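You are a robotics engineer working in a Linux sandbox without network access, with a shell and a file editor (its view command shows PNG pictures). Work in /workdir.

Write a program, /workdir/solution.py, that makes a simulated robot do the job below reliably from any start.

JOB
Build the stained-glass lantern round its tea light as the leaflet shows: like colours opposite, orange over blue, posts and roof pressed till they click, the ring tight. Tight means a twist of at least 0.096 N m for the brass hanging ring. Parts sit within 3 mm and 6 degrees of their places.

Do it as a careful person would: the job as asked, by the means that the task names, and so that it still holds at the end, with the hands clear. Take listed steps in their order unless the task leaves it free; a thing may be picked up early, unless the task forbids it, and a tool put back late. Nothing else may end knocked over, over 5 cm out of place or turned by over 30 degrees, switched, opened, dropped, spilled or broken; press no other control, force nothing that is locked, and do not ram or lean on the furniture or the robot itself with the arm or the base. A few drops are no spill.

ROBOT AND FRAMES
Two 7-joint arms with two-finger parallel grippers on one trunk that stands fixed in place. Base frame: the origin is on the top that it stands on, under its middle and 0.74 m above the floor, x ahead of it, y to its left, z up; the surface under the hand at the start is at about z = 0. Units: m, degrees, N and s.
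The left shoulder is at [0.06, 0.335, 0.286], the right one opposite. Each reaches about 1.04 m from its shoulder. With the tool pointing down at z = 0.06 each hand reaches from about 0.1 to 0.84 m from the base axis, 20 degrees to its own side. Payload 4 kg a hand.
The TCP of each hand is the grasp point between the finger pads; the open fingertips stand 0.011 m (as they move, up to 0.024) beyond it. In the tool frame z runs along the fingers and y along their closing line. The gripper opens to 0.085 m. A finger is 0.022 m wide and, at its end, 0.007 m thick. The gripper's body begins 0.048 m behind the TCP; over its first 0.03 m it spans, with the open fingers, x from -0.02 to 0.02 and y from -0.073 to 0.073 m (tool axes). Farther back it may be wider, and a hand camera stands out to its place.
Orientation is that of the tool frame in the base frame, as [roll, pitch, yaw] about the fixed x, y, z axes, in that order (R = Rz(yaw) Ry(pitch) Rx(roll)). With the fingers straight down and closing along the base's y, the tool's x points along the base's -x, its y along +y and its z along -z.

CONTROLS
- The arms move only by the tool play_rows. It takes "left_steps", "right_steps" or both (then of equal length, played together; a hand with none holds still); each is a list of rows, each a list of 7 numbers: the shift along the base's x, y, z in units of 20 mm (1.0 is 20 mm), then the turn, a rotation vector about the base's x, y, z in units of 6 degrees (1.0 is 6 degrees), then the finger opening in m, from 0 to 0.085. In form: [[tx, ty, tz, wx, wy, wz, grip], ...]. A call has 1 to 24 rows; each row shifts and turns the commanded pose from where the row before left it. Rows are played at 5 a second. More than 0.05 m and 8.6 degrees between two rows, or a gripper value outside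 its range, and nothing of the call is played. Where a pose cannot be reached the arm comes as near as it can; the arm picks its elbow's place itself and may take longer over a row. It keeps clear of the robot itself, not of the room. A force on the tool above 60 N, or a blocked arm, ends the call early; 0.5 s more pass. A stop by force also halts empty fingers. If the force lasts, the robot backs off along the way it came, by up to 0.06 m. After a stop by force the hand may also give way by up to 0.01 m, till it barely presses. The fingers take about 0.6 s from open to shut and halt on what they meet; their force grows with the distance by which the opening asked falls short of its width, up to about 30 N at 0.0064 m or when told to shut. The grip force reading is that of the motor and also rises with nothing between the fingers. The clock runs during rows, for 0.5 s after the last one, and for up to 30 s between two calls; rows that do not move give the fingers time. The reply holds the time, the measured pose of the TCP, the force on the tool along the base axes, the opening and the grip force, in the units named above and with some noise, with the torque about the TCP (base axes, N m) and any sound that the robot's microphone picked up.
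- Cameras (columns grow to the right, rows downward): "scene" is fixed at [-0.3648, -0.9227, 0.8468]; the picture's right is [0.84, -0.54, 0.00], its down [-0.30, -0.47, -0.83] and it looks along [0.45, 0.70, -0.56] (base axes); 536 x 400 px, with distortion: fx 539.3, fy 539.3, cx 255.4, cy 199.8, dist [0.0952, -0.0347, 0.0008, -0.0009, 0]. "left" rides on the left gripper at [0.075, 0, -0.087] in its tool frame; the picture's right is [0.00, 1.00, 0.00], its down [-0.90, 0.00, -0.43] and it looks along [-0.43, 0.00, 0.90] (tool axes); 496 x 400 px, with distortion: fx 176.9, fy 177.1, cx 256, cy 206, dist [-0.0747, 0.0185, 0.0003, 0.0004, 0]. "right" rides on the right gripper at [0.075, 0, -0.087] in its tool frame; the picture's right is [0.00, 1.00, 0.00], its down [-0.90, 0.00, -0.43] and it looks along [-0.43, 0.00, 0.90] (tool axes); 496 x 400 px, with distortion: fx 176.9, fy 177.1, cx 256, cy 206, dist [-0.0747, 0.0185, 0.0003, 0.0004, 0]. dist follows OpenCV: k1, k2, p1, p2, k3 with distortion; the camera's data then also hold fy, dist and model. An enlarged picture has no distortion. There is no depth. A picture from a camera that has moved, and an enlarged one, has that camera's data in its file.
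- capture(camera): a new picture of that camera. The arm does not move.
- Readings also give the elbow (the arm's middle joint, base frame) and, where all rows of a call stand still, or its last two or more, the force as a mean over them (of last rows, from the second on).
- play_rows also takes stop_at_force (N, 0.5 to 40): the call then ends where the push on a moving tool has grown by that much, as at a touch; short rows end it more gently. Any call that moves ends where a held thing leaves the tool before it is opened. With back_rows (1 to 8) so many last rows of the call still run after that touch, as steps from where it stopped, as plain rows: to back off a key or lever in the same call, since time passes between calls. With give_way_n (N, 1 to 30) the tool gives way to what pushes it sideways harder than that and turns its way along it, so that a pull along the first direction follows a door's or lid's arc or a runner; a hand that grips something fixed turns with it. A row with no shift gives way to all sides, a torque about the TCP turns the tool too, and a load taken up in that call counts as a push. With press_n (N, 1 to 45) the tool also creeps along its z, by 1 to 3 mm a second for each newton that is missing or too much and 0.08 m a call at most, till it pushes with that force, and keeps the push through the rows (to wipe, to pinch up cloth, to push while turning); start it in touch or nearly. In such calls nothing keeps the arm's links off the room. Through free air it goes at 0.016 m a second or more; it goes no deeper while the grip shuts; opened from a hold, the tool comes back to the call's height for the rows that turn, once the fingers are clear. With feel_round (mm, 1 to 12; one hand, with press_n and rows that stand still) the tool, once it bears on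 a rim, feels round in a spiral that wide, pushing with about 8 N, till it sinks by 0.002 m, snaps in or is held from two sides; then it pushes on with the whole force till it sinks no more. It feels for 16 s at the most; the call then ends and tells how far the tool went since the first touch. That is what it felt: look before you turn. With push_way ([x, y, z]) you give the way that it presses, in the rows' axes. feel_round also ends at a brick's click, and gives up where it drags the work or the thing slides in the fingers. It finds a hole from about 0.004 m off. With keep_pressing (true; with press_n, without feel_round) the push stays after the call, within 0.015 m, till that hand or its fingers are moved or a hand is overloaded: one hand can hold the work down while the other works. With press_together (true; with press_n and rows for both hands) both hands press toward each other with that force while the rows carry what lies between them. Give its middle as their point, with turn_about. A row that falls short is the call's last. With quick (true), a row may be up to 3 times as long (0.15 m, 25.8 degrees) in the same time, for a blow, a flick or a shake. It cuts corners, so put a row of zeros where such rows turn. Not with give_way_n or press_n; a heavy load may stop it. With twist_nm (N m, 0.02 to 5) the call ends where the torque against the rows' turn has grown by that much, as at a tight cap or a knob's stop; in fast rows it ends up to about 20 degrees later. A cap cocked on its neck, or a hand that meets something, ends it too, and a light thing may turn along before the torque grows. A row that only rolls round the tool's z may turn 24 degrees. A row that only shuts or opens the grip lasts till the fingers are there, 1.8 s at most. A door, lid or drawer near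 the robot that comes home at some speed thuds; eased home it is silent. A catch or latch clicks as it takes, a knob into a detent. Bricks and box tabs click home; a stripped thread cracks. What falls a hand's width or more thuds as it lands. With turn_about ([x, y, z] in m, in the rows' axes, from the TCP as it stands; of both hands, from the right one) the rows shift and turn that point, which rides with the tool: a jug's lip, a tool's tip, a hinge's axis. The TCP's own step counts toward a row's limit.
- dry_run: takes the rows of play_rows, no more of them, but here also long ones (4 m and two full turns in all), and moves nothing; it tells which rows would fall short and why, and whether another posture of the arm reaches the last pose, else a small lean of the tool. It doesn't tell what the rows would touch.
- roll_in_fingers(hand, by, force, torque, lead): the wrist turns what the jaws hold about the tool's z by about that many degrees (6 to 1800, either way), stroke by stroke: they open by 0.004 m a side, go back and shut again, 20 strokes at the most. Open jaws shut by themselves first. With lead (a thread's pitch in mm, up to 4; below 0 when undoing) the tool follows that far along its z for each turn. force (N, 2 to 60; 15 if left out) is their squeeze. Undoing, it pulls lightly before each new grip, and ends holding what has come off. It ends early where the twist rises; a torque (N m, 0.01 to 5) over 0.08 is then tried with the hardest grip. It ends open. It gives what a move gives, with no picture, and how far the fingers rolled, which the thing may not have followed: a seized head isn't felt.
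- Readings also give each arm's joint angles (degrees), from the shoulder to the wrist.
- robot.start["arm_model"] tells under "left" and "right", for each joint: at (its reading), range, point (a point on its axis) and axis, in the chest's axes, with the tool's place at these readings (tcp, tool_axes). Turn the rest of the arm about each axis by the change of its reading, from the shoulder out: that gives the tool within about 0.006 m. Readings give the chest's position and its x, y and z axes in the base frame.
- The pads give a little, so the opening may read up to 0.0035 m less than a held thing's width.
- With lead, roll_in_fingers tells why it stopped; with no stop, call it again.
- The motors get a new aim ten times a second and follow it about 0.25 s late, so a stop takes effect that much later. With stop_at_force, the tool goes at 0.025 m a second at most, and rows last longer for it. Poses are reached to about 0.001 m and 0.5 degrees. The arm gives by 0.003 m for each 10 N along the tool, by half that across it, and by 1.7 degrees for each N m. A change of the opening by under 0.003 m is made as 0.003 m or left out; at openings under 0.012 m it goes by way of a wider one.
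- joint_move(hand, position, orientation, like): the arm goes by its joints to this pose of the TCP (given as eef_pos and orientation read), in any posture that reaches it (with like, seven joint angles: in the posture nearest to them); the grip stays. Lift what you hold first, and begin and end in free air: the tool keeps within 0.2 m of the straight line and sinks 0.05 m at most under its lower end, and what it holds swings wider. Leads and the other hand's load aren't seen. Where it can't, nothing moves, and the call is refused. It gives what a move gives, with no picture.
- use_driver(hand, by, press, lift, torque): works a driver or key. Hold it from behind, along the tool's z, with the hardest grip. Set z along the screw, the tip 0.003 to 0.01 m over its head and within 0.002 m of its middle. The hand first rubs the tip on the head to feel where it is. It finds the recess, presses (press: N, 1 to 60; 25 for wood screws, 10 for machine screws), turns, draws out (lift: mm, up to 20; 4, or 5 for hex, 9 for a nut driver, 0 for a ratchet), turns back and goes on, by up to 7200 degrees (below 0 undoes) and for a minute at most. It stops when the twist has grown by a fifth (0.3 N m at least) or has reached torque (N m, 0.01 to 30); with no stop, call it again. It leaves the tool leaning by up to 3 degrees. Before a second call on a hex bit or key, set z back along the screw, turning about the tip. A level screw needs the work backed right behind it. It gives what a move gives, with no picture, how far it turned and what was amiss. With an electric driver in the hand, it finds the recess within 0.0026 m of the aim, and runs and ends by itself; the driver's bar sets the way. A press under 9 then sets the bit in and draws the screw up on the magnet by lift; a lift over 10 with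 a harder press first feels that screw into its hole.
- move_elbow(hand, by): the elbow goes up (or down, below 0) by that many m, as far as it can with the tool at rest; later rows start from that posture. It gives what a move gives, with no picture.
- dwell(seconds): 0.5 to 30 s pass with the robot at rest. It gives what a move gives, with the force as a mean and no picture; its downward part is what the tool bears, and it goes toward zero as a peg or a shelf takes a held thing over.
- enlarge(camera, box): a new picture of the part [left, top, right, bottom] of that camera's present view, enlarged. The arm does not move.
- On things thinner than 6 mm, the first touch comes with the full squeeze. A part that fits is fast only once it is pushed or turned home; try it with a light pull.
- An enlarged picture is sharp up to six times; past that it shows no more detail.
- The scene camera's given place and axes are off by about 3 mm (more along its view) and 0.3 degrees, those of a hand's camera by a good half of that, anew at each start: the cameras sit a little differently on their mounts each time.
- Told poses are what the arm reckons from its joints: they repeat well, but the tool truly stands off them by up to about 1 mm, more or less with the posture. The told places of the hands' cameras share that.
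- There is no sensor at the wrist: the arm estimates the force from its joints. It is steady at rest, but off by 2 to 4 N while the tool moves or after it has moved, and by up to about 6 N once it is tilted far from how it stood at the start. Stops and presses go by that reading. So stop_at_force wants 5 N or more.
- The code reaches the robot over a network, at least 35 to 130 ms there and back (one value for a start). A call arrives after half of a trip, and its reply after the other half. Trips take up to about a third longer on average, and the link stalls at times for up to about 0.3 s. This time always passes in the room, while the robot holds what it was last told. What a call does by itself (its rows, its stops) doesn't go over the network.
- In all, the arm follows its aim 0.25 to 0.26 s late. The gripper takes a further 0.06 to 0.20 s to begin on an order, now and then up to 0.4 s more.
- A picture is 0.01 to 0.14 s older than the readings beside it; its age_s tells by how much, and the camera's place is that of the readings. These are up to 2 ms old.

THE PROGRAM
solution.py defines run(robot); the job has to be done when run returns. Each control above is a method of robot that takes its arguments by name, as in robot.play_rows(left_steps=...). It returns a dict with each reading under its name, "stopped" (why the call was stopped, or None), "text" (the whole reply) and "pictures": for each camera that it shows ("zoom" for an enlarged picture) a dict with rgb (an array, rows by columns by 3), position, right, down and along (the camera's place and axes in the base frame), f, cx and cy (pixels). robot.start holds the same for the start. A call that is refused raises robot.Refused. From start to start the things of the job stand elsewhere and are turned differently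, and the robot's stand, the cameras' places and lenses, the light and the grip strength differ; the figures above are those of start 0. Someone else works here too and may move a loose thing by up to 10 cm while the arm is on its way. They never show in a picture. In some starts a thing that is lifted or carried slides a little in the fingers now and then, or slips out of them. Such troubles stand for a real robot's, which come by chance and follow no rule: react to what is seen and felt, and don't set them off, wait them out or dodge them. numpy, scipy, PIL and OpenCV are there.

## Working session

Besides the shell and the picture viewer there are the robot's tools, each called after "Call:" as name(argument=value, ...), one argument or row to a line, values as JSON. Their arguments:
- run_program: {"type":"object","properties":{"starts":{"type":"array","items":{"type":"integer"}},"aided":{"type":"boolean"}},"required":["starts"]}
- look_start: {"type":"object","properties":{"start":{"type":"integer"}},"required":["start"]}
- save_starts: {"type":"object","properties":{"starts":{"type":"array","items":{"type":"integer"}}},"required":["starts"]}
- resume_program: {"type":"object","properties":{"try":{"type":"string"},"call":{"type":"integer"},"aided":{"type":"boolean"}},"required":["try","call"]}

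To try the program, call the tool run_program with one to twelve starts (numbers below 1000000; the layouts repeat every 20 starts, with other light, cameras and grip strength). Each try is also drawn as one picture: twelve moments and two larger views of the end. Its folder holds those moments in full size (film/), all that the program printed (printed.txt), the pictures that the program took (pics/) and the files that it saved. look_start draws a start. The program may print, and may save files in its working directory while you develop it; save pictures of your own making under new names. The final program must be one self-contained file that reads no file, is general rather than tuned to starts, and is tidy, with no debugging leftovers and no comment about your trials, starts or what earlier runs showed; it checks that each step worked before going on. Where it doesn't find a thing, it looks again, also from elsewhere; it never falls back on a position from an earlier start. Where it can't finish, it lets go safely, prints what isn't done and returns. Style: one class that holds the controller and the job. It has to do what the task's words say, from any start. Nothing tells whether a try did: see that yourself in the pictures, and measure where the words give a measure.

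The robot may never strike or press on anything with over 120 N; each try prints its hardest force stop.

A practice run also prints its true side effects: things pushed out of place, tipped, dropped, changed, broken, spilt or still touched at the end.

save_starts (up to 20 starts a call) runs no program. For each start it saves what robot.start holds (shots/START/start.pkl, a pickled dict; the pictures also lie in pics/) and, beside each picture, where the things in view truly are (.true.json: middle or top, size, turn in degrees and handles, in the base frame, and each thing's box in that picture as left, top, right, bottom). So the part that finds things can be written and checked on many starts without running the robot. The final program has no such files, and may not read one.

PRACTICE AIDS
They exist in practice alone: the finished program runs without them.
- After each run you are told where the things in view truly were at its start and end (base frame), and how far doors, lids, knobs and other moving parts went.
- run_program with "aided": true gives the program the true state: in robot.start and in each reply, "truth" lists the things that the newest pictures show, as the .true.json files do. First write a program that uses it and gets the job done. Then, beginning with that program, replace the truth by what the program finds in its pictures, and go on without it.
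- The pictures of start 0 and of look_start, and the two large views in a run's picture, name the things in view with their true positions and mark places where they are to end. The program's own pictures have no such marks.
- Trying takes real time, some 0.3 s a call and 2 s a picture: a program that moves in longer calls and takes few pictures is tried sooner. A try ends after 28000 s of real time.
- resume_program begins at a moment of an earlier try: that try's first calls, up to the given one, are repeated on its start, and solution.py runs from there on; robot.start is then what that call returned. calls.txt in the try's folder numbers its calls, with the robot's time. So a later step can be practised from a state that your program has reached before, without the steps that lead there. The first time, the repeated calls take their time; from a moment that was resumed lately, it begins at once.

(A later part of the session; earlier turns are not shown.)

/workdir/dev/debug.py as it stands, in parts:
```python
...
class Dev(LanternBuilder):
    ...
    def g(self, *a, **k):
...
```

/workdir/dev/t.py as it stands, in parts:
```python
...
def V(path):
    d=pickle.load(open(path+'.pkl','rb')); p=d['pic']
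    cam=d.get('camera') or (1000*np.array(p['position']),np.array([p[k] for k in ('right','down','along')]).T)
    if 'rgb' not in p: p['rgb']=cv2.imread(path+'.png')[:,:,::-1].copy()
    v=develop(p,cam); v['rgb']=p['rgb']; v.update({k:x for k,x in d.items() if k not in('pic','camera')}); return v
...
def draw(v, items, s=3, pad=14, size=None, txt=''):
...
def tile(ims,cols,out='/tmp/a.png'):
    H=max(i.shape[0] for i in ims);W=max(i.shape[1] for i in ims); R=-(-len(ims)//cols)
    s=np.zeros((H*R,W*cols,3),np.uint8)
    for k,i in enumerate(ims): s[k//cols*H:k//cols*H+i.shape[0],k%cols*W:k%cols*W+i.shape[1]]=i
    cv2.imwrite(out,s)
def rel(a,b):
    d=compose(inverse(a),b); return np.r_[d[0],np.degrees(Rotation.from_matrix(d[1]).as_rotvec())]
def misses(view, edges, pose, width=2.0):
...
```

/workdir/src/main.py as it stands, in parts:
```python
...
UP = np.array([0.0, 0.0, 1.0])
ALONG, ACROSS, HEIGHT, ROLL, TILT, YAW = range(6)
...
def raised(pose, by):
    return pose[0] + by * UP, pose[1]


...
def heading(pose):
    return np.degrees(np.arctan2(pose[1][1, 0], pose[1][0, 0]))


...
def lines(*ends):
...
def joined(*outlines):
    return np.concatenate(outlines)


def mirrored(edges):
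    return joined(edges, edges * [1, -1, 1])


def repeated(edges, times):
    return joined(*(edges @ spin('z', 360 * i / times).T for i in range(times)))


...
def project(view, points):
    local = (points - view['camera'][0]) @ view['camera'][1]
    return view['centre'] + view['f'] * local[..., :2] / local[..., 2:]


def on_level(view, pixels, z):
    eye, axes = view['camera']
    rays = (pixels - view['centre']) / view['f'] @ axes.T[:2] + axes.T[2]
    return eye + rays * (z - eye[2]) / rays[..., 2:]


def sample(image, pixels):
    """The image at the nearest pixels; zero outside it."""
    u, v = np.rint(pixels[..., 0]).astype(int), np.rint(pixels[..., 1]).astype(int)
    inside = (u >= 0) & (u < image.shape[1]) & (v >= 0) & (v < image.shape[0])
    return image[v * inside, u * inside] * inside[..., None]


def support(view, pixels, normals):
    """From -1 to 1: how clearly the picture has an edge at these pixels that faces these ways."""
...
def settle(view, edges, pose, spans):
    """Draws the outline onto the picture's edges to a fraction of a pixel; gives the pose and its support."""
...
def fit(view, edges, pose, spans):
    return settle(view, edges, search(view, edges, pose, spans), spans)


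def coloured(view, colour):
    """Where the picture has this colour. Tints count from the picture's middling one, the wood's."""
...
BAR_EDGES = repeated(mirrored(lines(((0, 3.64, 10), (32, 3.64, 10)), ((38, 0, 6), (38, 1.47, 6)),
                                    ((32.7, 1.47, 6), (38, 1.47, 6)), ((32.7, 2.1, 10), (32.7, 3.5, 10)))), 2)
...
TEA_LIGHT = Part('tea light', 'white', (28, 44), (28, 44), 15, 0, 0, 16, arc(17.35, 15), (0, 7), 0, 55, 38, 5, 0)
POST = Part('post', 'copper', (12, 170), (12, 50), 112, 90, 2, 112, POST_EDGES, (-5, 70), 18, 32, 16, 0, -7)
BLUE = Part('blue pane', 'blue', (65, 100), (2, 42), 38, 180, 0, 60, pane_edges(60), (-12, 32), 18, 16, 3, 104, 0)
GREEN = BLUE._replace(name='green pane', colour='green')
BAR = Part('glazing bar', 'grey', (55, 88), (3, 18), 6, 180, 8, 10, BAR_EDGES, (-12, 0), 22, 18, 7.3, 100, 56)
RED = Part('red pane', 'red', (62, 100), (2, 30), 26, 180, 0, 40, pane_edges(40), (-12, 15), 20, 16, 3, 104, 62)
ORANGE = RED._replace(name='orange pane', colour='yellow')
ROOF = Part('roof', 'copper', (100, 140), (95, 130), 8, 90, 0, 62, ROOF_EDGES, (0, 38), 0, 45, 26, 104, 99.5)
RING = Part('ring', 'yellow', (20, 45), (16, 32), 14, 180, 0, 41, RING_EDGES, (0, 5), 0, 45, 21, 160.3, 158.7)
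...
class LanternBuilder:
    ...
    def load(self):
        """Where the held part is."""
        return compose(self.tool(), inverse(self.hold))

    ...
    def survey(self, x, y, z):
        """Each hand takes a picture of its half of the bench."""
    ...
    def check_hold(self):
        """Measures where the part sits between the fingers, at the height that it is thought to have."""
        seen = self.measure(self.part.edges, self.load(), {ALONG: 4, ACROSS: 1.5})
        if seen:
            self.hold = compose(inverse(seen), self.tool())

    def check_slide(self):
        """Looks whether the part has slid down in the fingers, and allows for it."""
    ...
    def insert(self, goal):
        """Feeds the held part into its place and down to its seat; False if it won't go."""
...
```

View /tmp/a.png

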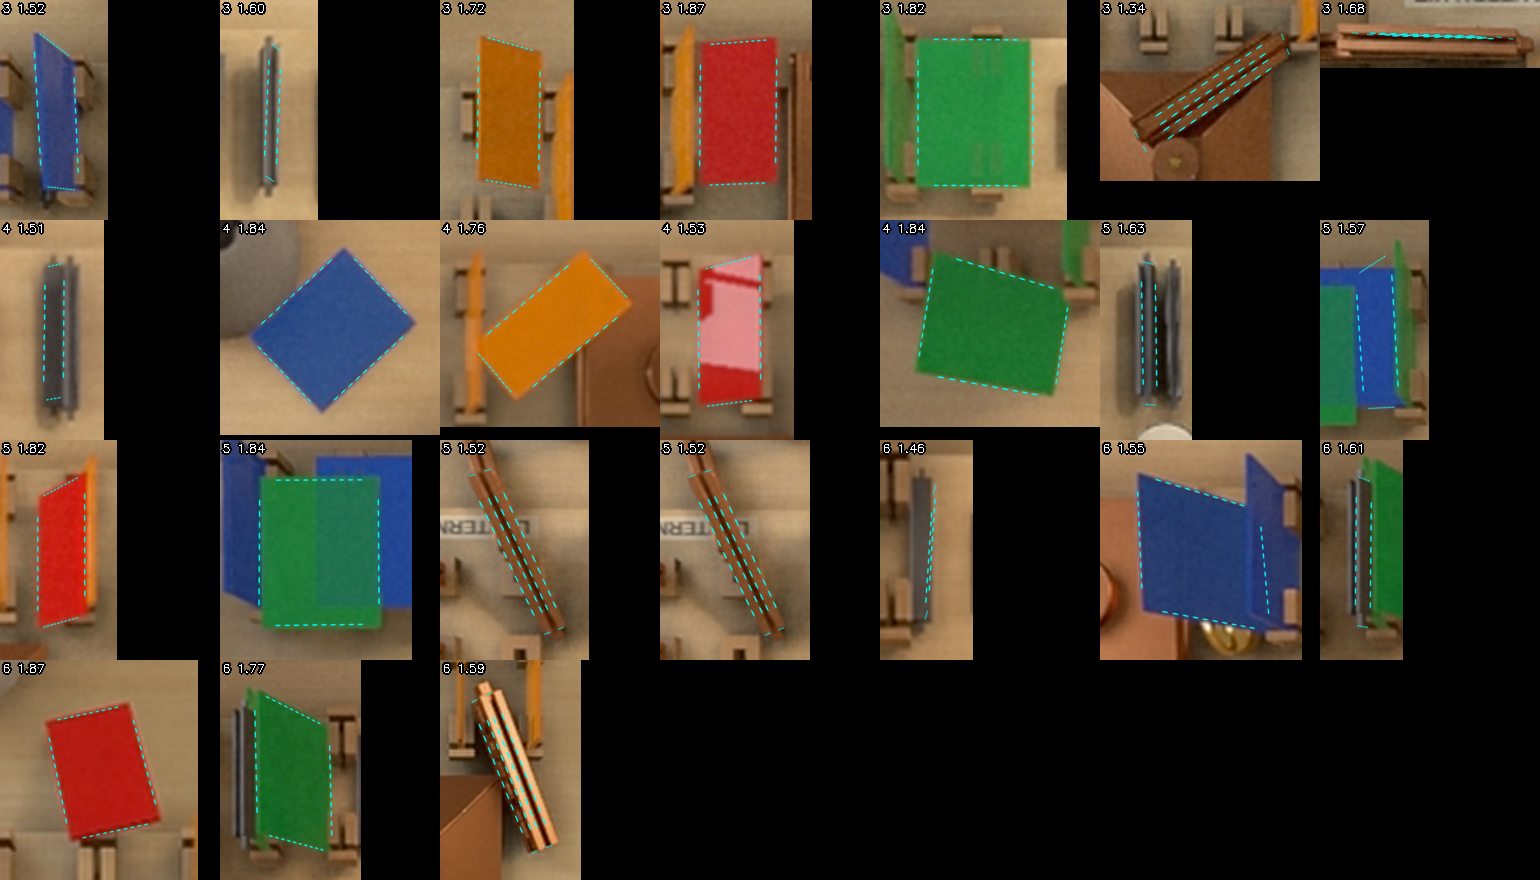

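```bash
cd /workdir; cat > dev/est2.py <<'E'
import sys; sys.path.insert(0,'/workdir/dev')
from t import *
import time
from itertools import product, combinations
def box(half, rise=0):
    pieces, outward = [], []
    for a, b in combinations(np.array(list(product((-1, 1), repeat=3))), 2):
        if (a != b).sum() == 1:
            count = int(np.ceil(np.linalg.norm((a - b) * half) / 12))
            stops = np.linspace(a, b, count + 1) * half + rise * UP
            pieces += zip(stops[:-1], stops[1:]); outward += [(a + b) / 2] * count
    return np.array(pieces), np.array(outward)
SH = {'post': [np.concatenate(x) for x in zip(box((7.9, 7.9, 52), 4), box((4, 4, 4), -52))], 'bar': box((34, 3.65, 5)), 'tall': box((38, 1.5, 30)), 'short': box((38, 1.5, 20))}
def likeness(views, sh, O, A, gap, wo):
    e, outward = sh; tot = 0
    pts = np.concatenate([e[:, 0], e[:, 1], e.mean(1) - gap * outward, e.mean(1) + gap * outward])
    pts = O[:, None] + pts @ A.transpose(0, 2, 1)
    for v in views:
        a, b, inner, outer = np.split(project(v, pts), 4, 1)
        length = np.linalg.norm(b - a, axis=2) + 1e-9
        weight = length * (np.sign(np.einsum('ni,nij->nj', v['camera'][0] - O, A)) @ outward.T == 0)
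        s = support(v, (a + b) / 2, (b - a)[..., ::-1] * [1, -1] / length[..., None]) + (sample(v['mask'], inner) - wo * sample(v['mask'], outer))[..., 0]
        tot = tot + (s * weight).sum(1) / weight.sum(1)
    return tot / len(views)
def blurred(v, mask, px):
    return {**v, 'slopes': cv2.GaussianBlur(v['slopes'], (0, 0), px), 'mask': cv2.GaussianBlur(mask.astype(np.float32), (0, 0), px)[..., None]}
def locate(views, masks, name, near, rng, N=20000, wo=0.6):
    sh = SH[name]
    v = views[0]
    pts = on_level(v, np.argwhere(masks[0])[:, ::-1], 30); keep = np.linalg.norm(pts[:, :2] - near, axis=1) < 60
    pix = np.argwhere(masks[0])[:, ::-1][keep]
    if not len(pix): return None, 0
    O = on_level(v, pix[rng.integers(len(pix), size=N)], rng.uniform(2, 60, (N, 1)))
    A = Rotation.random(N, random_state=1).as_matrix()
    half = abs(sh[0]).max((0, 1)); lever = np.sqrt((half ** 2).sum() - half ** 2)
    for keep, step in ((300, 5), (150, 4), (80, 3), (40, 2), (20, 1.2), (10, .7), (4, .4)):
        vs = [blurred(v, m, max(0.3, 0.5 * step * v['f'] / v['camera'][0][2])) for v, m in zip(views, masks)]
        gap = min(1 + step / 2, 3)
        s = likeness(vs, sh, O, A, gap, wo); i = np.argsort(-s)[:keep]; O, A, s = O[i], A[i], s[i]
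        for _ in range(40):
            O2 = O + rng.normal(0, step / 2, O.shape) * [1, 1, 2]; A2 = A @ Rotation.from_rotvec(rng.normal(0, step / 2, O.shape) / lever).as_matrix()
            s2 = likeness(vs, sh, O2, A2, gap, wo); b = s2 > s; O[b], A[b], s[b] = O2[b], A2[b], s2[b]
    i = s.argmax(); return (O[i], A[i]), s[i]
KIND = {'grey glazing bar': ('bar', 'grey'), 'grooved lantern post': ('post', 'copper'), 'tall blue pane': ('tall', 'blue'), 'tall green pane': ('tall', 'green'), 'short red pane': ('short', 'red'), 'short orange pane': ('short', 'yellow')}
if __name__ == '__main__':
    ims = []; rng = np.random.default_rng(0)
    for s in (3, 4, 5, 6):
        vs = [V(g[:-4]) for g in sorted(glob.glob(f'runs/018_start{s}/p*survey.png'))[-4:]]
        for t in vs[-1]['truth']:
            if t['name'] not in KIND or t['tilt'] < 8: continue
            c = 1000 * np.array(t['centre']); name, col = KIND[t['name']]
            views = [v for v in vs if (v['hand'] == 'left') == (c[1] > -50)]
            masks = [coloured(v, col) for v in views]
            t0 = time.time(); P, q = locate(views, masks, name, c[:2], rng)
            if P is None: print(s, t['name'], 'none'); continue
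            tilt = np.degrees(np.arccos(P[1][2, 2]))
            print(s, t['name'], c, t['yaw'], t['tilt'], '| err', P[0] - c, f'yaw {heading(P):.0f} tilt {tilt:.0f} q {q:.2f} {time.time() - t0:.1f}s')
            ims.append(draw(views[0], [(SH[name][0], P)], size=(220, 220), txt=f'{s} {q:.2f}'))
    tile(ims, 7)
E
python3 dev/est2.py
```

```text
3 tall blue pane [217. 110.  59.] 0.0 11 | err [-2.17 -2.14 -2.63] yaw -1 tilt 169 q 1.64 1.4s
3 grey glazing bar [213. 298.  19.] -6.0 90 | err [-0.92 25.57 11.92] yaw -7 tilt 29 q 1.55 0.7s
3 short orange pane [ 185. -191.   25.] -1.0 62 | err [-5.39 -2.65 -1.51] yaw -0 tilt 117 q 1.60 1.1s
3 short red pane [ 206. -132.   20.] 0.0 80 | err [-2.2  -1.66  6.66] yaw 180 tilt 92 q 1.77 1.0s
3 tall green pane [216. 193.  41.] 0.0 90 | err [-1.16 -1.25  0.92] yaw -0 tilt 88 q 1.77 1.2s
3 grooved lantern post [ 278. -217.   43.] -119.0 69 | err [-1.61  0.46  9.02] yaw 76 tilt 66 q 1.08 1.4s
3 grooved lantern post [ 218. -429.   36.] -89.0 82 | err [-0.81  0.45  1.97] yaw -178 tilt 82 q 1.39 1.7s
4 grey glazing bar [209. 278.  19.] 0.0 90 | err [ 2.62 48.8   4.02] yaw -4 tilt 157 q 1.56 0.8s
4 tall blue pane [44. 68.  2.] -46.0 90 | err [-3.99 -1.77 -6.56] yaw 134 tilt 91 q 1.82 1.3s
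4 short orange pane [ 203. -122.   26.] -51.0 98 | err [ 1.01 -0.17  5.17] yaw 129 tilt 82 q 1.67 1.3s
4 short red pane [ 212. -225.   26.] 0.0 59 | err [0.64 1.06 5.27] yaw -0 tilt 120 q 1.57 1.1s
4 tall green pane [274. 113.  42.] 81.0 91 | err [-1.08 -1.15  0.02] yaw -98 tilt 89 q 1.78 1.4s
5 grey glazing bar [213. 244.  28.] 0.0 22 | err [ 1.49 -0.95  2.4 ] yaw 178 tilt 148 q 1.55 0.9s
5 tall blue pane [213. 124.  41.] 0.0 90 | err [-0.92 14.42 -2.4 ] yaw 179 tilt 149 q 1.40 1.3s
5 short red pane [ 219. -177.   32.] 0.0 33 | err [ 0.37 -0.39  0.43] yaw 180 tilt 150 q 1.78 1.3s
5 tall green pane [224.  97.  44.] 0.0 90 | err [-0.83 -2.76 -6.38] yaw 180 tilt 92 q 1.74 1.2s
5 grooved lantern post [ 213. -356.   44.] -64.0 65 | err [-0.37  0.02 -0.54] yaw 54 tilt 76 q 1.31 1.8s
5 grooved lantern post [ 161. -383.   22.] -69.0 104 | err [51.85 26.93 21.53] yaw -139 tilt 67 q 1.30 1.7s
6 grey glazing bar [212. 213.  19.] 0.0 90 | err [-3.13 -1.44  4.89] yaw -179 tilt 163 q 1.38 0.8s
6 tall blue pane [214.  29.  45.] 10.0 46 | err [-1.7  -1.63 -0.67] yaw -169 tilt 47 q 1.54 1.2s
6 grey glazing bar [221. 152.  76.] 0.0 32 | err [ 0.06 -3.82 -1.84] yaw 180 tilt 174 q 1.56 0.8s
6 short red pane [ 139. -254.   18.] -167.0 90 | err [-0.59  0.54  0.18] yaw -167 tilt 91 q 1.82 1.1s
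6 tall green pane [210. 174.  40.] 0.0 36 | err [-0.91 -1.44  5.42] yaw 0 tilt 35 q 1.71 1.3s
6 grooved lantern post [ 264. -178.   30.] -81.0 95 | err [ -3.98  -0.37 -17.94] yaw 116 tilt 93 q 1.21 1.5s
```

View /tmp/a.png

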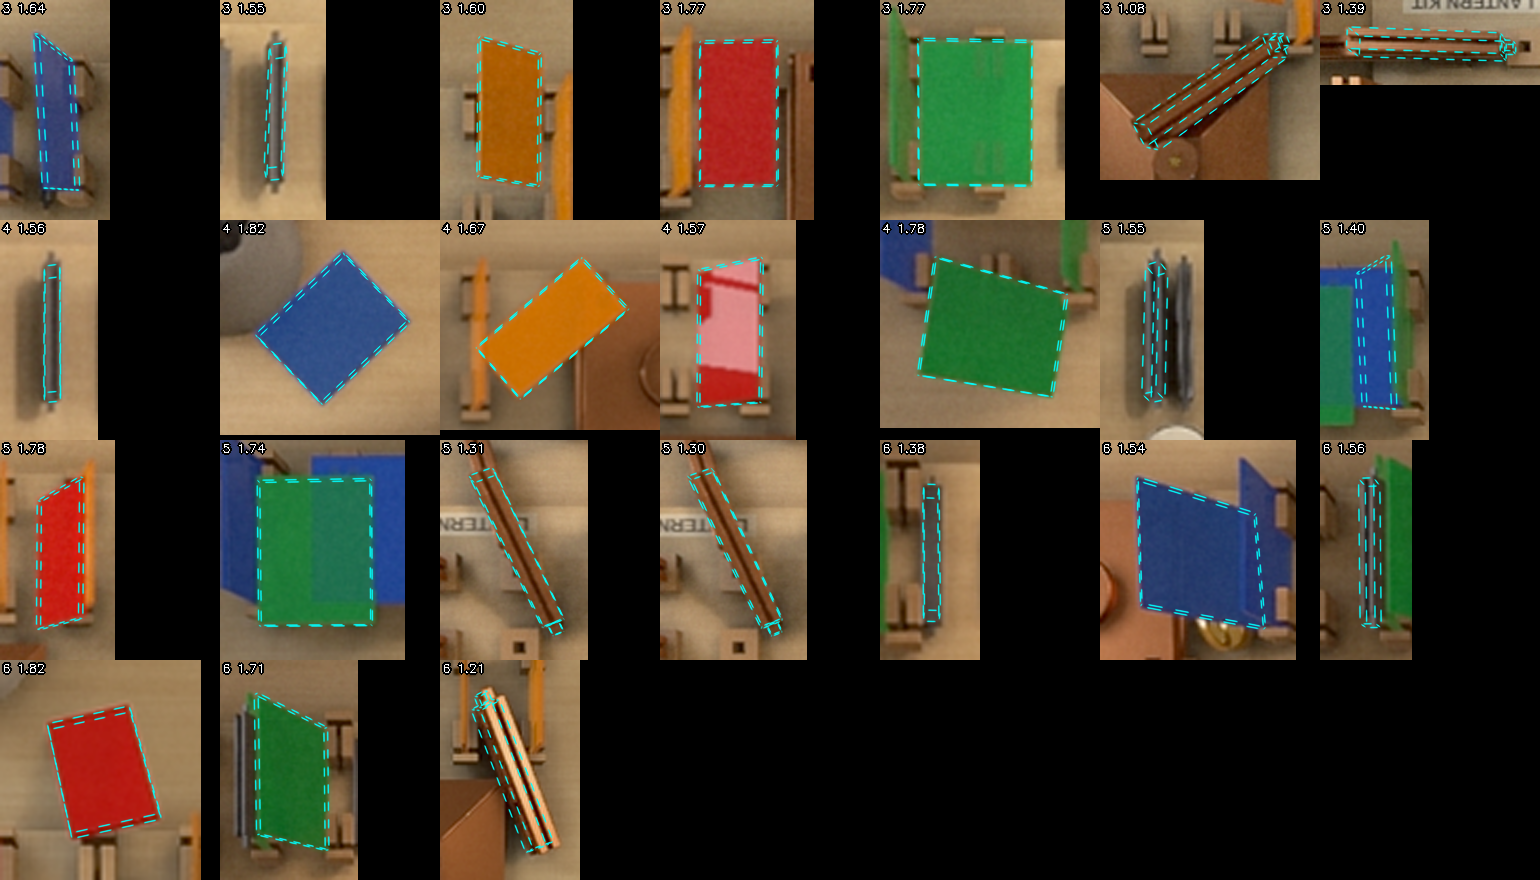

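```bash
cd /workdir; cat > /tmp/s.py <<'E'
import sys; sys.path.insert(0,'/workdir/dev')
from t import *
def pane2(h, n=3):
    ends = lines(*(((x, -1.55, z), (x, 1.55, z)) for x, z in ((-38, 0), (-38, h), (38, h))))
    return joined(*[ends] * n, mirrored(lines(((-38, 1.55, h), (38, 1.55, h)), ((-38, 1.55, 0), (-38, 1.55, h)))))
ends = repeated(mirrored(lines(((38, 0, 6), (38, 1.47, 6)), ((32.7, 2.1, 10), (32.7, 3.5, 10)))), 2)
BAR2 = joined(BAR_EDGES, ends)
P={p.name:p for p in (POST,BLUE,GREEN,BAR,RED,ORANGE,TEA_LIGHT,ROOF,RING)}
for f in sorted(glob.glob('runs/017_start[2467]/p*check_slide.png')):
    v=V(f[:-4]); part=P[v['part']]; load=v['fits'][0][1]
    e=pane2(part.top) if 'pane' in part.name else part.edges
    out=[]
    for E in (part.edges,e)[:1+('pane' in part.name)]:
        _,q0=fit(v,E,load,{ACROSS:1.5})
        r=[]
        for d in (0,6,17):
            g=raised(load,d)
            _,qn=fit(v,E,g,{ACROSS:1.5})
            p,q=fit(v,E,raised(g,-10),{ACROSS:1.5,HEIGHT:14}); r.append(f'{load[0][2]-p[0][2]:5.1f} {q:.2f}/{qn:.2f}')
        out.append(' | '.join(r))
    print(f[9:-16],part.name[:6].ljust(6),'  ||  '.join(out))
E
python3 /tmp/s.py
```

```text
start2/p015_00 tea li  -1.5 0.61/0.33 |  -1.4 0.56/0.17 |  -1.2 0.54/0.05
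start2/p021_01 post    -0.1 0.64/0.64 |  -0.0 0.64/0.23 |   0.1 0.64/0.18
start2/p032_02 post     0.0 0.63/0.65 |   0.1 0.63/0.25 |   0.2 0.64/0.19
start2/p038_03 post    -0.1 0.66/0.67 |  -0.1 0.67/0.28 |   0.0 0.68/0.18
start4/p015_00 tea li  -0.1 0.67/0.65 |  -0.1 0.67/0.10 |   0.0 0.65/0.04
start4/p021_01 post    -0.1 0.59/0.59 |  -0.1 0.59/0.20 |   0.1 0.60/0.14
start4/p027_02 post     0.1 0.61/0.60 |   0.3 0.62/0.23 |   0.3 0.62/0.14
start4/p033_03 post    -0.0 0.65/0.65 |   0.1 0.66/0.28 |   0.0 0.65/0.23
start4/p039_04 post     0.1 0.67/0.66 |   0.5 0.69/0.26 |   0.1 0.67/0.20
start4/p045_05 blue p  -0.5 0.76/0.74 |  -0.5 0.76/0.63 |  -0.4 0.76/0.46  ||   -0.5 0.71/0.66 |  -0.5 0.70/0.46 |  -0.5 0.71/0.24
start4/p051_06 blue p  -0.1 0.71/0.72 |  -0.5 0.71/0.65 |  -0.2 0.71/0.48  ||   -0.2 0.62/0.64 |  -0.3 0.62/0.46 |  -0.3 0.62/0.27
start4/p057_07 green   -0.0 0.73/0.73 |  -0.0 0.73/0.60 |  -0.0 0.73/0.46  ||   -0.1 0.67/0.67 |  -0.0 0.67/0.44 |  -0.0 0.67/0.26
start4/p064_08 green   -0.1 0.74/0.73 |  -0.1 0.74/0.61 |   0.0 0.74/0.49  ||   -0.1 0.67/0.66 |  -0.1 0.67/0.42 |  -0.0 0.67/0.27
start4/p070_09 glazin  -0.6 0.50/0.47 |  -0.7 0.50/0.30 |  -0.5 0.50/0.15
start4/p076_10 glazin  -2.5 0.43/0.42 |  -0.9 0.48/0.42 |  -0.8 0.46/0.20
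start4/p082_11 glazin  -0.8 0.52/0.45 |  -0.8 0.52/0.35 |  -0.8 0.54/0.20
start4/p088_12 glazin  -0.7 0.51/0.49 |  -0.7 0.50/0.35 |  -0.7 0.50/0.22
start4/p094_13 orange  -0.3 0.66/0.64 |  -0.3 0.66/0.59 |  -0.3 0.66/0.46  ||   -0.3 0.60/0.58 |  -0.3 0.59/0.49 |  -0.3 0.59/0.34
start4/p100_14 orange  -1.3 0.57/0.63 |  -0.3 0.63/0.56 |  -1.3 0.57/0.30  ||   -1.3 0.57/0.59 |  -1.3 0.59/0.51 |  -1.3 0.57/0.26
start4/p106_15 red pa  -0.2 0.69/0.68 |  -0.2 0.69/0.62 |  -0.2 0.69/0.45  ||   -0.2 0.64/0.63 |  -0.2 0.64/0.51 |  -0.2 0.64/0.33
start4/p112_16 red pa  -0.2 0.66/0.66 |  -0.2 0.67/0.61 |  -0.3 0.67/0.48  ||   -0.2 0.63/0.62 |  -0.2 0.63/0.49 |  -0.2 0.63/0.35
start4/p118_17 roof    -0.1 0.45/0.47 |  -0.0 0.47/0.18 |  -0.1 0.45/-0.03
start4/p124_18 ring     0.1 0.47/0.47 |   0.1 0.47/0.22 |   0.1 0.47/0.10
start6/p015_00 tea li  -0.2 0.58/0.64 |  -0.2 0.58/0.11 |  -0.1 0.57/0.06
start6/p021_01 post    -0.1 0.60/0.60 |  -0.0 0.60/0.24 |   0.1 0.61/0.17
start6/p027_02 post    -0.1 0.67/0.67 |  -0.0 0.67/0.23 |   0.1 0.66/0.18
start6/p033_03 post    -0.1 0.72/0.71 |   0.0 0.71/0.27 |   0.0 0.71/0.19
start6/p039_04 post    -0.0 0.71/0.70 |   0.3 0.69/0.26 |   0.5 0.68/0.15
start6/p045_05 blue p  -0.1 0.72/0.74 |   0.0 0.73/0.61 |   0.1 0.74/0.46  ||   -0.1 0.66/0.69 |  -0.0 0.67/0.44 |   0.1 0.68/0.21
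start6/p051_06 blue p  -0.1 0.74/0.74 |  -0.1 0.74/0.63 |  -0.1 0.74/0.46  ||   -0.1 0.68/0.68 |  -0.1 0.68/0.49 |  -0.1 0.68/0.23
start6/p057_07 green   -0.0 0.74/0.74 |  -0.0 0.74/0.58 |  -0.0 0.74/0.51  ||   -0.1 0.68/0.68 |  -0.1 0.68/0.38 |  -0.0 0.68/0.29
start6/p065_08 green    0.1 0.78/0.78 |   0.1 0.78/0.62 |   0.2 0.78/0.45  ||    0.1 0.74/0.74 |   0.1 0.74/0.46 |   0.2 0.73/0.20
start7/p015_00 tea li  -0.2 0.61/0.57 |  -0.2 0.59/0.08 |  -0.1 0.57/0.07
start7/p021_01 post    -0.1 0.64/0.64 |   0.0 0.63/0.23 |   0.2 0.64/0.17
start7/p027_02 post     0.1 0.57/0.55 |   0.1 0.57/0.22 |   0.2 0.57/0.16
start7/p033_03 post     1.3 0.67/0.48 |   1.7 0.69/0.27 |   1.4 0.67/0.19
start7/p039_04 post    -0.1 0.65/0.64 |  -0.0 0.64/0.25 |  -0.0 0.64/0.18
start7/p045_05 blue p  -0.1 0.69/0.68 |  -0.1 0.69/0.53 |   0.0 0.69/0.45  ||   -0.1 0.59/0.59 |  -0.1 0.59/0.30 |   0.0 0.60/0.26
start7/p052_06 blue p  -1.0 0.69/0.67 |  -1.0 0.69/0.59 |  -0.9 0.70/0.39  ||   -1.0 0.64/0.58 |  -1.0 0.64/0.42 |  -1.0 0.65/0.20
start7/p059_07 green   -0.0 0.66/0.66 |  -0.0 0.66/0.53 |  -0.0 0.66/0.43  ||   -0.0 0.58/0.59 |  -0.0 0.58/0.36 |  -0.0 0.58/0.25
start7/p065_08 green   -0.5 0.71/0.73 |  -0.6 0.71/0.55 |  -0.6 0.72/0.44  ||   -0.6 0.65/0.68 |  -0.6 0.65/0.37 |  -0.6 0.65/0.22
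start7/p071_09 glazin  -1.5 0.45/0.36 |  -1.5 0.44/0.29 |  -1.5 0.45/0.23
start7/p077_10 glazin  -2.1 0.39/0.35 |  -2.1 0.39/0.32 |  -2.0 0.40/0.22
start7/p083_11 glazin  -0.5 0.47/0.45 |  -0.4 0.47/0.27 |  -0.5 0.47/0.19
start7/p089_12 glazin   3.5 0.41/0.39 |   3.6 0.43/0.28 |   3.6 0.43/0.29
start7/p095_13 orange  -0.1 0.60/0.60 |  -0.1 0.60/0.47 |  -0.0 0.60/0.25  ||   -0.1 0.57/0.58 |  -0.1 0.57/0.38 |  -0.1 0.57/0.11
start7/p101_14 orange   3.6 0.34/0.35 |   3.7 0.36/0.29 | -13.5 0.33/0.31  ||    3.6 0.36/0.19 |   3.7 0.37/0.22 | -13.5 0.32/0.26
```

```bash
cd /workdir; cat > /tmp/s.py <<'E'
import sys; sys.path.insert(0,'/workdir/dev')
from t import *
ims=[]
for f in sorted(glob.glob('runs/017_start[47]/p*_09_check_slide.png')+glob.glob('runs/017_start[47]/p*_1[02]_check_slide.png')+glob.glob('runs/017_start7/p*_12_check_hold.png')+glob.glob('runs/017_start7/p*_12_inspect.png')[-1:]):
    v=V(f[:-4]); load=v['fits'][0][3]
    for sel in (BAR_EDGES[:,0,0]<-22, BAR_EDGES[:,0,0]>22):
        ims.append(draw(v,[(BAR_EDGES[sel],load)],size=(200,330),pad=8,txt=f[14:-4]))
tile(ims[0::2]+ims[1::2],len(ims)//2)
E
python3 /tmp/s.py
```

```text
(no output)
```

View /tmp/a.png

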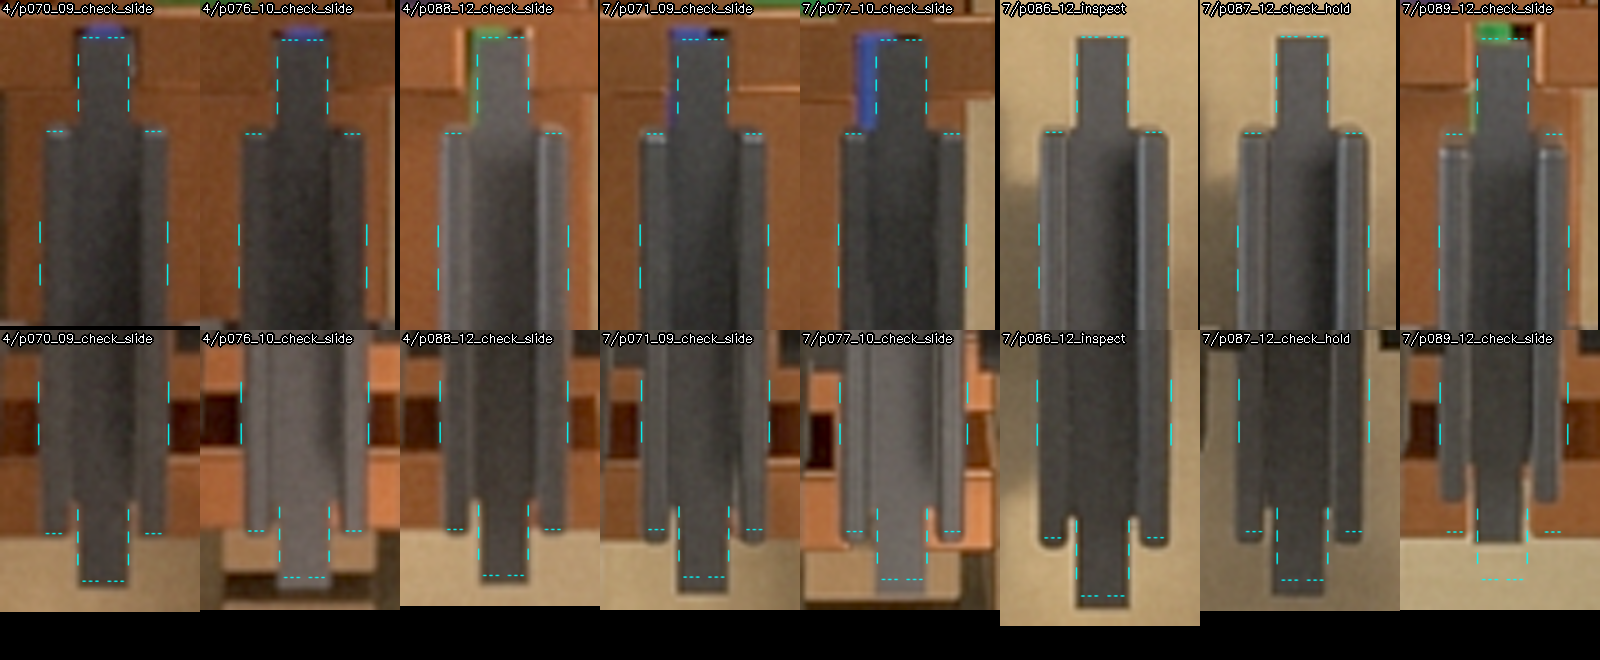

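```bash
cd /workdir; cat > /tmp/s.py <<'E'
import sys; sys.path.insert(0,'/workdir/dev')
from t import *
ims=[]
for f in sorted(glob.glob('runs/018_start4/p*check_hold.png'))[3:]:
    v=V(f[:-4]); e,_,_,load,q=v['fits'][0]
    im=draw(v,[(e,load)],size=(260,620),pad=45,txt=f'{f[14:-4]} {q:.2f}'); ims.append(im)
tile(ims,7)
E
python3 /tmp/s.py; grep -h -E 'pick/set_grip' runs/018_start4/log.txt | cut -c1-160
```

```text
(no output)
```

View /tmp/a.png

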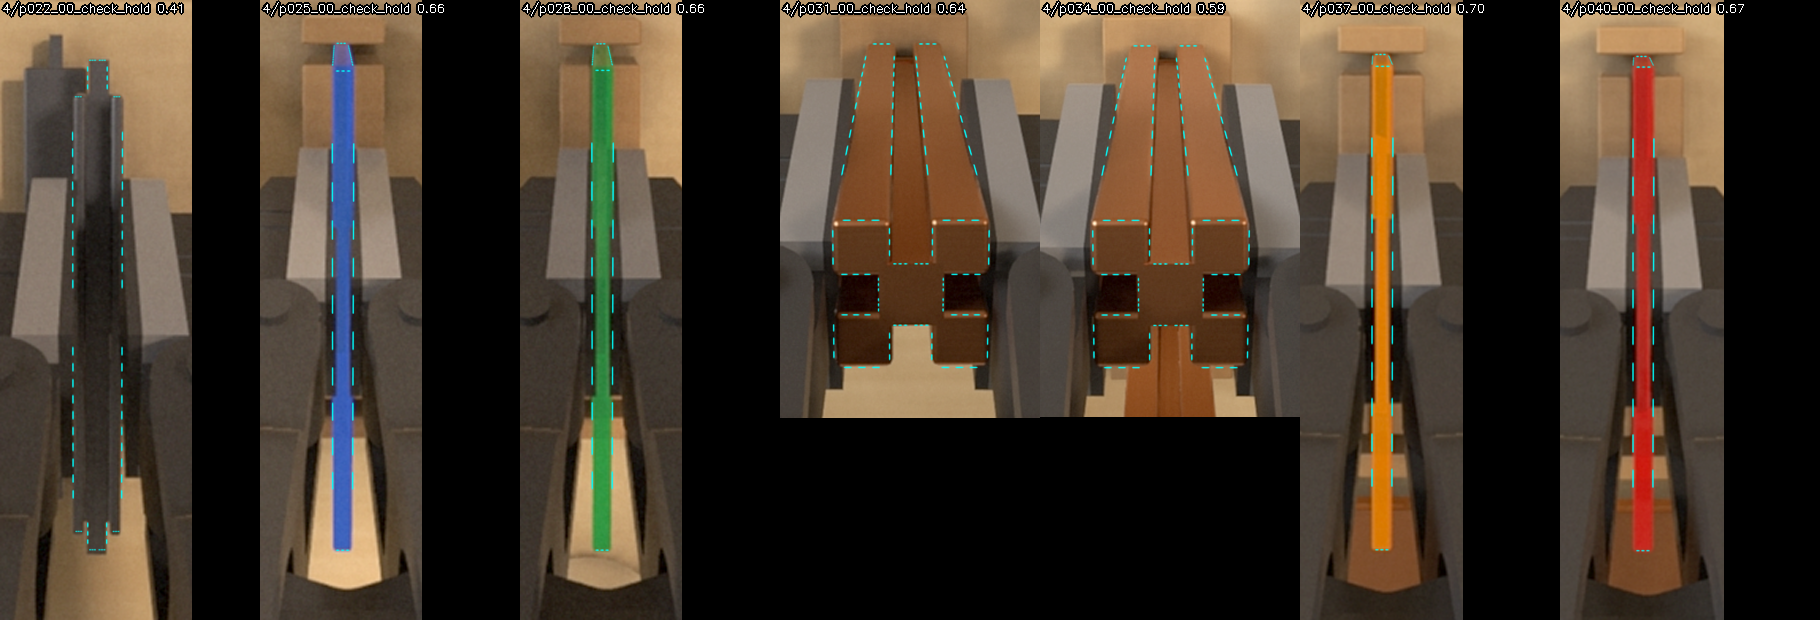

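```bash
cd /workdir; cat > /tmp/s.py <<'E'
import sys; sys.path.insert(0,'/workdir/dev')
from t import *
def bar(xt=38,zt=6,xf=32.7,zf=10,wf=3.64,wt=1.47,n=1):
    ends=repeated(mirrored(lines(((xt, 0, zt), (xt, wt, zt)), ((xf, 2.1, zf), (xf, wf-.15, zf)))), 2)
    return joined(*[ends]*n,repeated(mirrored(lines(((0, wf, zf), (32, wf, zf)),((xf, wt, zt), (xt, wt, zt)))), 2))
fs=[f for f in sorted(glob.glob('runs/017_start[47]/p*_09_*.png')+glob.glob('runs/017_start[47]/p*_1[01]_*.png')+glob.glob('runs/017_start4/p*_12_*.png')) if 'check' in f or 'inspect' in f]
vs=[V(f[:-4]) for f in fs]
from scipy.optimize import minimize
def cost(x):
    e=bar(xt=x[0],xf=x[1],wf=x[2],wt=x[3],zt=x[4]); tot=[]
    for v in vs:
        p=raised(v['fits'][0][3],0.25)
        m,n,s=misses(v,e,p); w=np.maximum(s,0)**2; tot.append((w*np.log(1+m**2)).sum()/w.sum())
    return np.mean(tot)
x=np.array([38,32.7,3.64,1.47,6.]); c=cost(x); print(c)
for it in range(3):
    for i,st in enumerate((.1,.1,.04,.04,.3)):
        for sg in (1,-1):
            while True:
                y=x.copy(); y[i]+=sg*st; cy=cost(y)
                if cy<c: x,c=y,cy
                else: break
print(x,c)
for f in sorted(glob.glob('runs/017_start[47]/p*check_slide.png')):
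    v=V(f[:-4])
    if v['part']!='glazing bar': continue
    load=v['fits'][0][1]; out=[]
    for E in (bar(xt=x[0],xf=x[1],wf=x[2],wt=x[3],zt=x[4]),bar(xt=x[0],xf=x[1],wf=x[2],wt=x[3],zt=x[4],n=3)):
        r=[]
        for d in (0,4):
            g=raised(load,d)
            _,qn=fit(v,E,g,{ACROSS:1.5})
            p,q=fit(v,E,raised(g,-10),{ACROSS:1.5,HEIGHT:14}); r.append(f'{load[0][2]-p[0][2]:5.1f} {q:.2f}/{qn:.2f}')
        p,q=settle(v,E,p,{ALONG:2,ACROSS:1.5,HEIGHT:4,TILT:8}); r.append(f'{rel(load,p)[[0,2,4]]} {q:.2f}')
        out.append(' | '.join(r))
    print(f[9:-16],'  ||  '.join(out))
E
python3 /tmp/s.py
```

```text
0.5109317330557906
[38.3  32.9   3.52  1.47  6.  ] 0.42063199058808703
start4/p070_09  -0.2 0.51/0.52 |  -0.2 0.52/0.36 | [-0.47  1.12  0.44] 0.56  ||   -0.2 0.46/0.46 |  -0.2 0.46/0.22 | [-0.42  1.01  0.34] 0.56
start4/p076_10  -2.0 0.49/0.47 |  -0.5 0.52/0.42 | [-0.09  0.2  -0.85] 0.53  ||   -2.1 0.42/0.40 |  -0.5 0.49/0.37 | [-0.21  0.59 -0.45] 0.51
start4/p082_11  -0.4 0.54/0.50 |  -0.4 0.54/0.43 | [-0.43  1.02 -0.12] 0.57  ||   -0.4 0.50/0.46 |  -0.4 0.50/0.33 | [-0.37  0.77 -0.47] 0.54
start4/p088_12  -0.3 0.55/0.54 |  -0.3 0.55/0.43 | [-0.28  0.52 -0.53] 0.59  ||   -0.3 0.53/0.51 |  -0.3 0.53/0.33 | [-0.27  0.46 -0.65] 0.58
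start7/p071_09  -1.2 0.56/0.41 |  -1.2 0.55/0.40 | [-0.39  1.66 -0.09] 0.58  ||   -1.2 0.54/0.30 |  -1.2 0.55/0.28 | [-0.44  1.88  0.14] 0.59
start7/p077_10  -1.6 0.52/0.45 |  -1.6 0.50/0.45 | [ 0.1   0.81 -1.23] 0.53  ||   -1.6 0.49/0.34 |  -1.6 0.46/0.36 | [ 0.09  0.71 -1.52] 0.50
start7/p083_11   0.0 0.52/0.52 |   0.1 0.52/0.30 | [-0.26 -0.25 -1.32] 0.53  ||    0.0 0.49/0.49 |   0.1 0.49/0.17 | [-0.24 -0.32 -1.43] 0.53
start7/p089_12   4.0 0.40/0.35 |   4.1 0.40/0.27 | [-1.05 -0.52  3.42] 0.48  ||    4.0 0.32/0.26 |   4.1 0.32/0.13 | [-1.11 -0.31  3.67] 0.47
```

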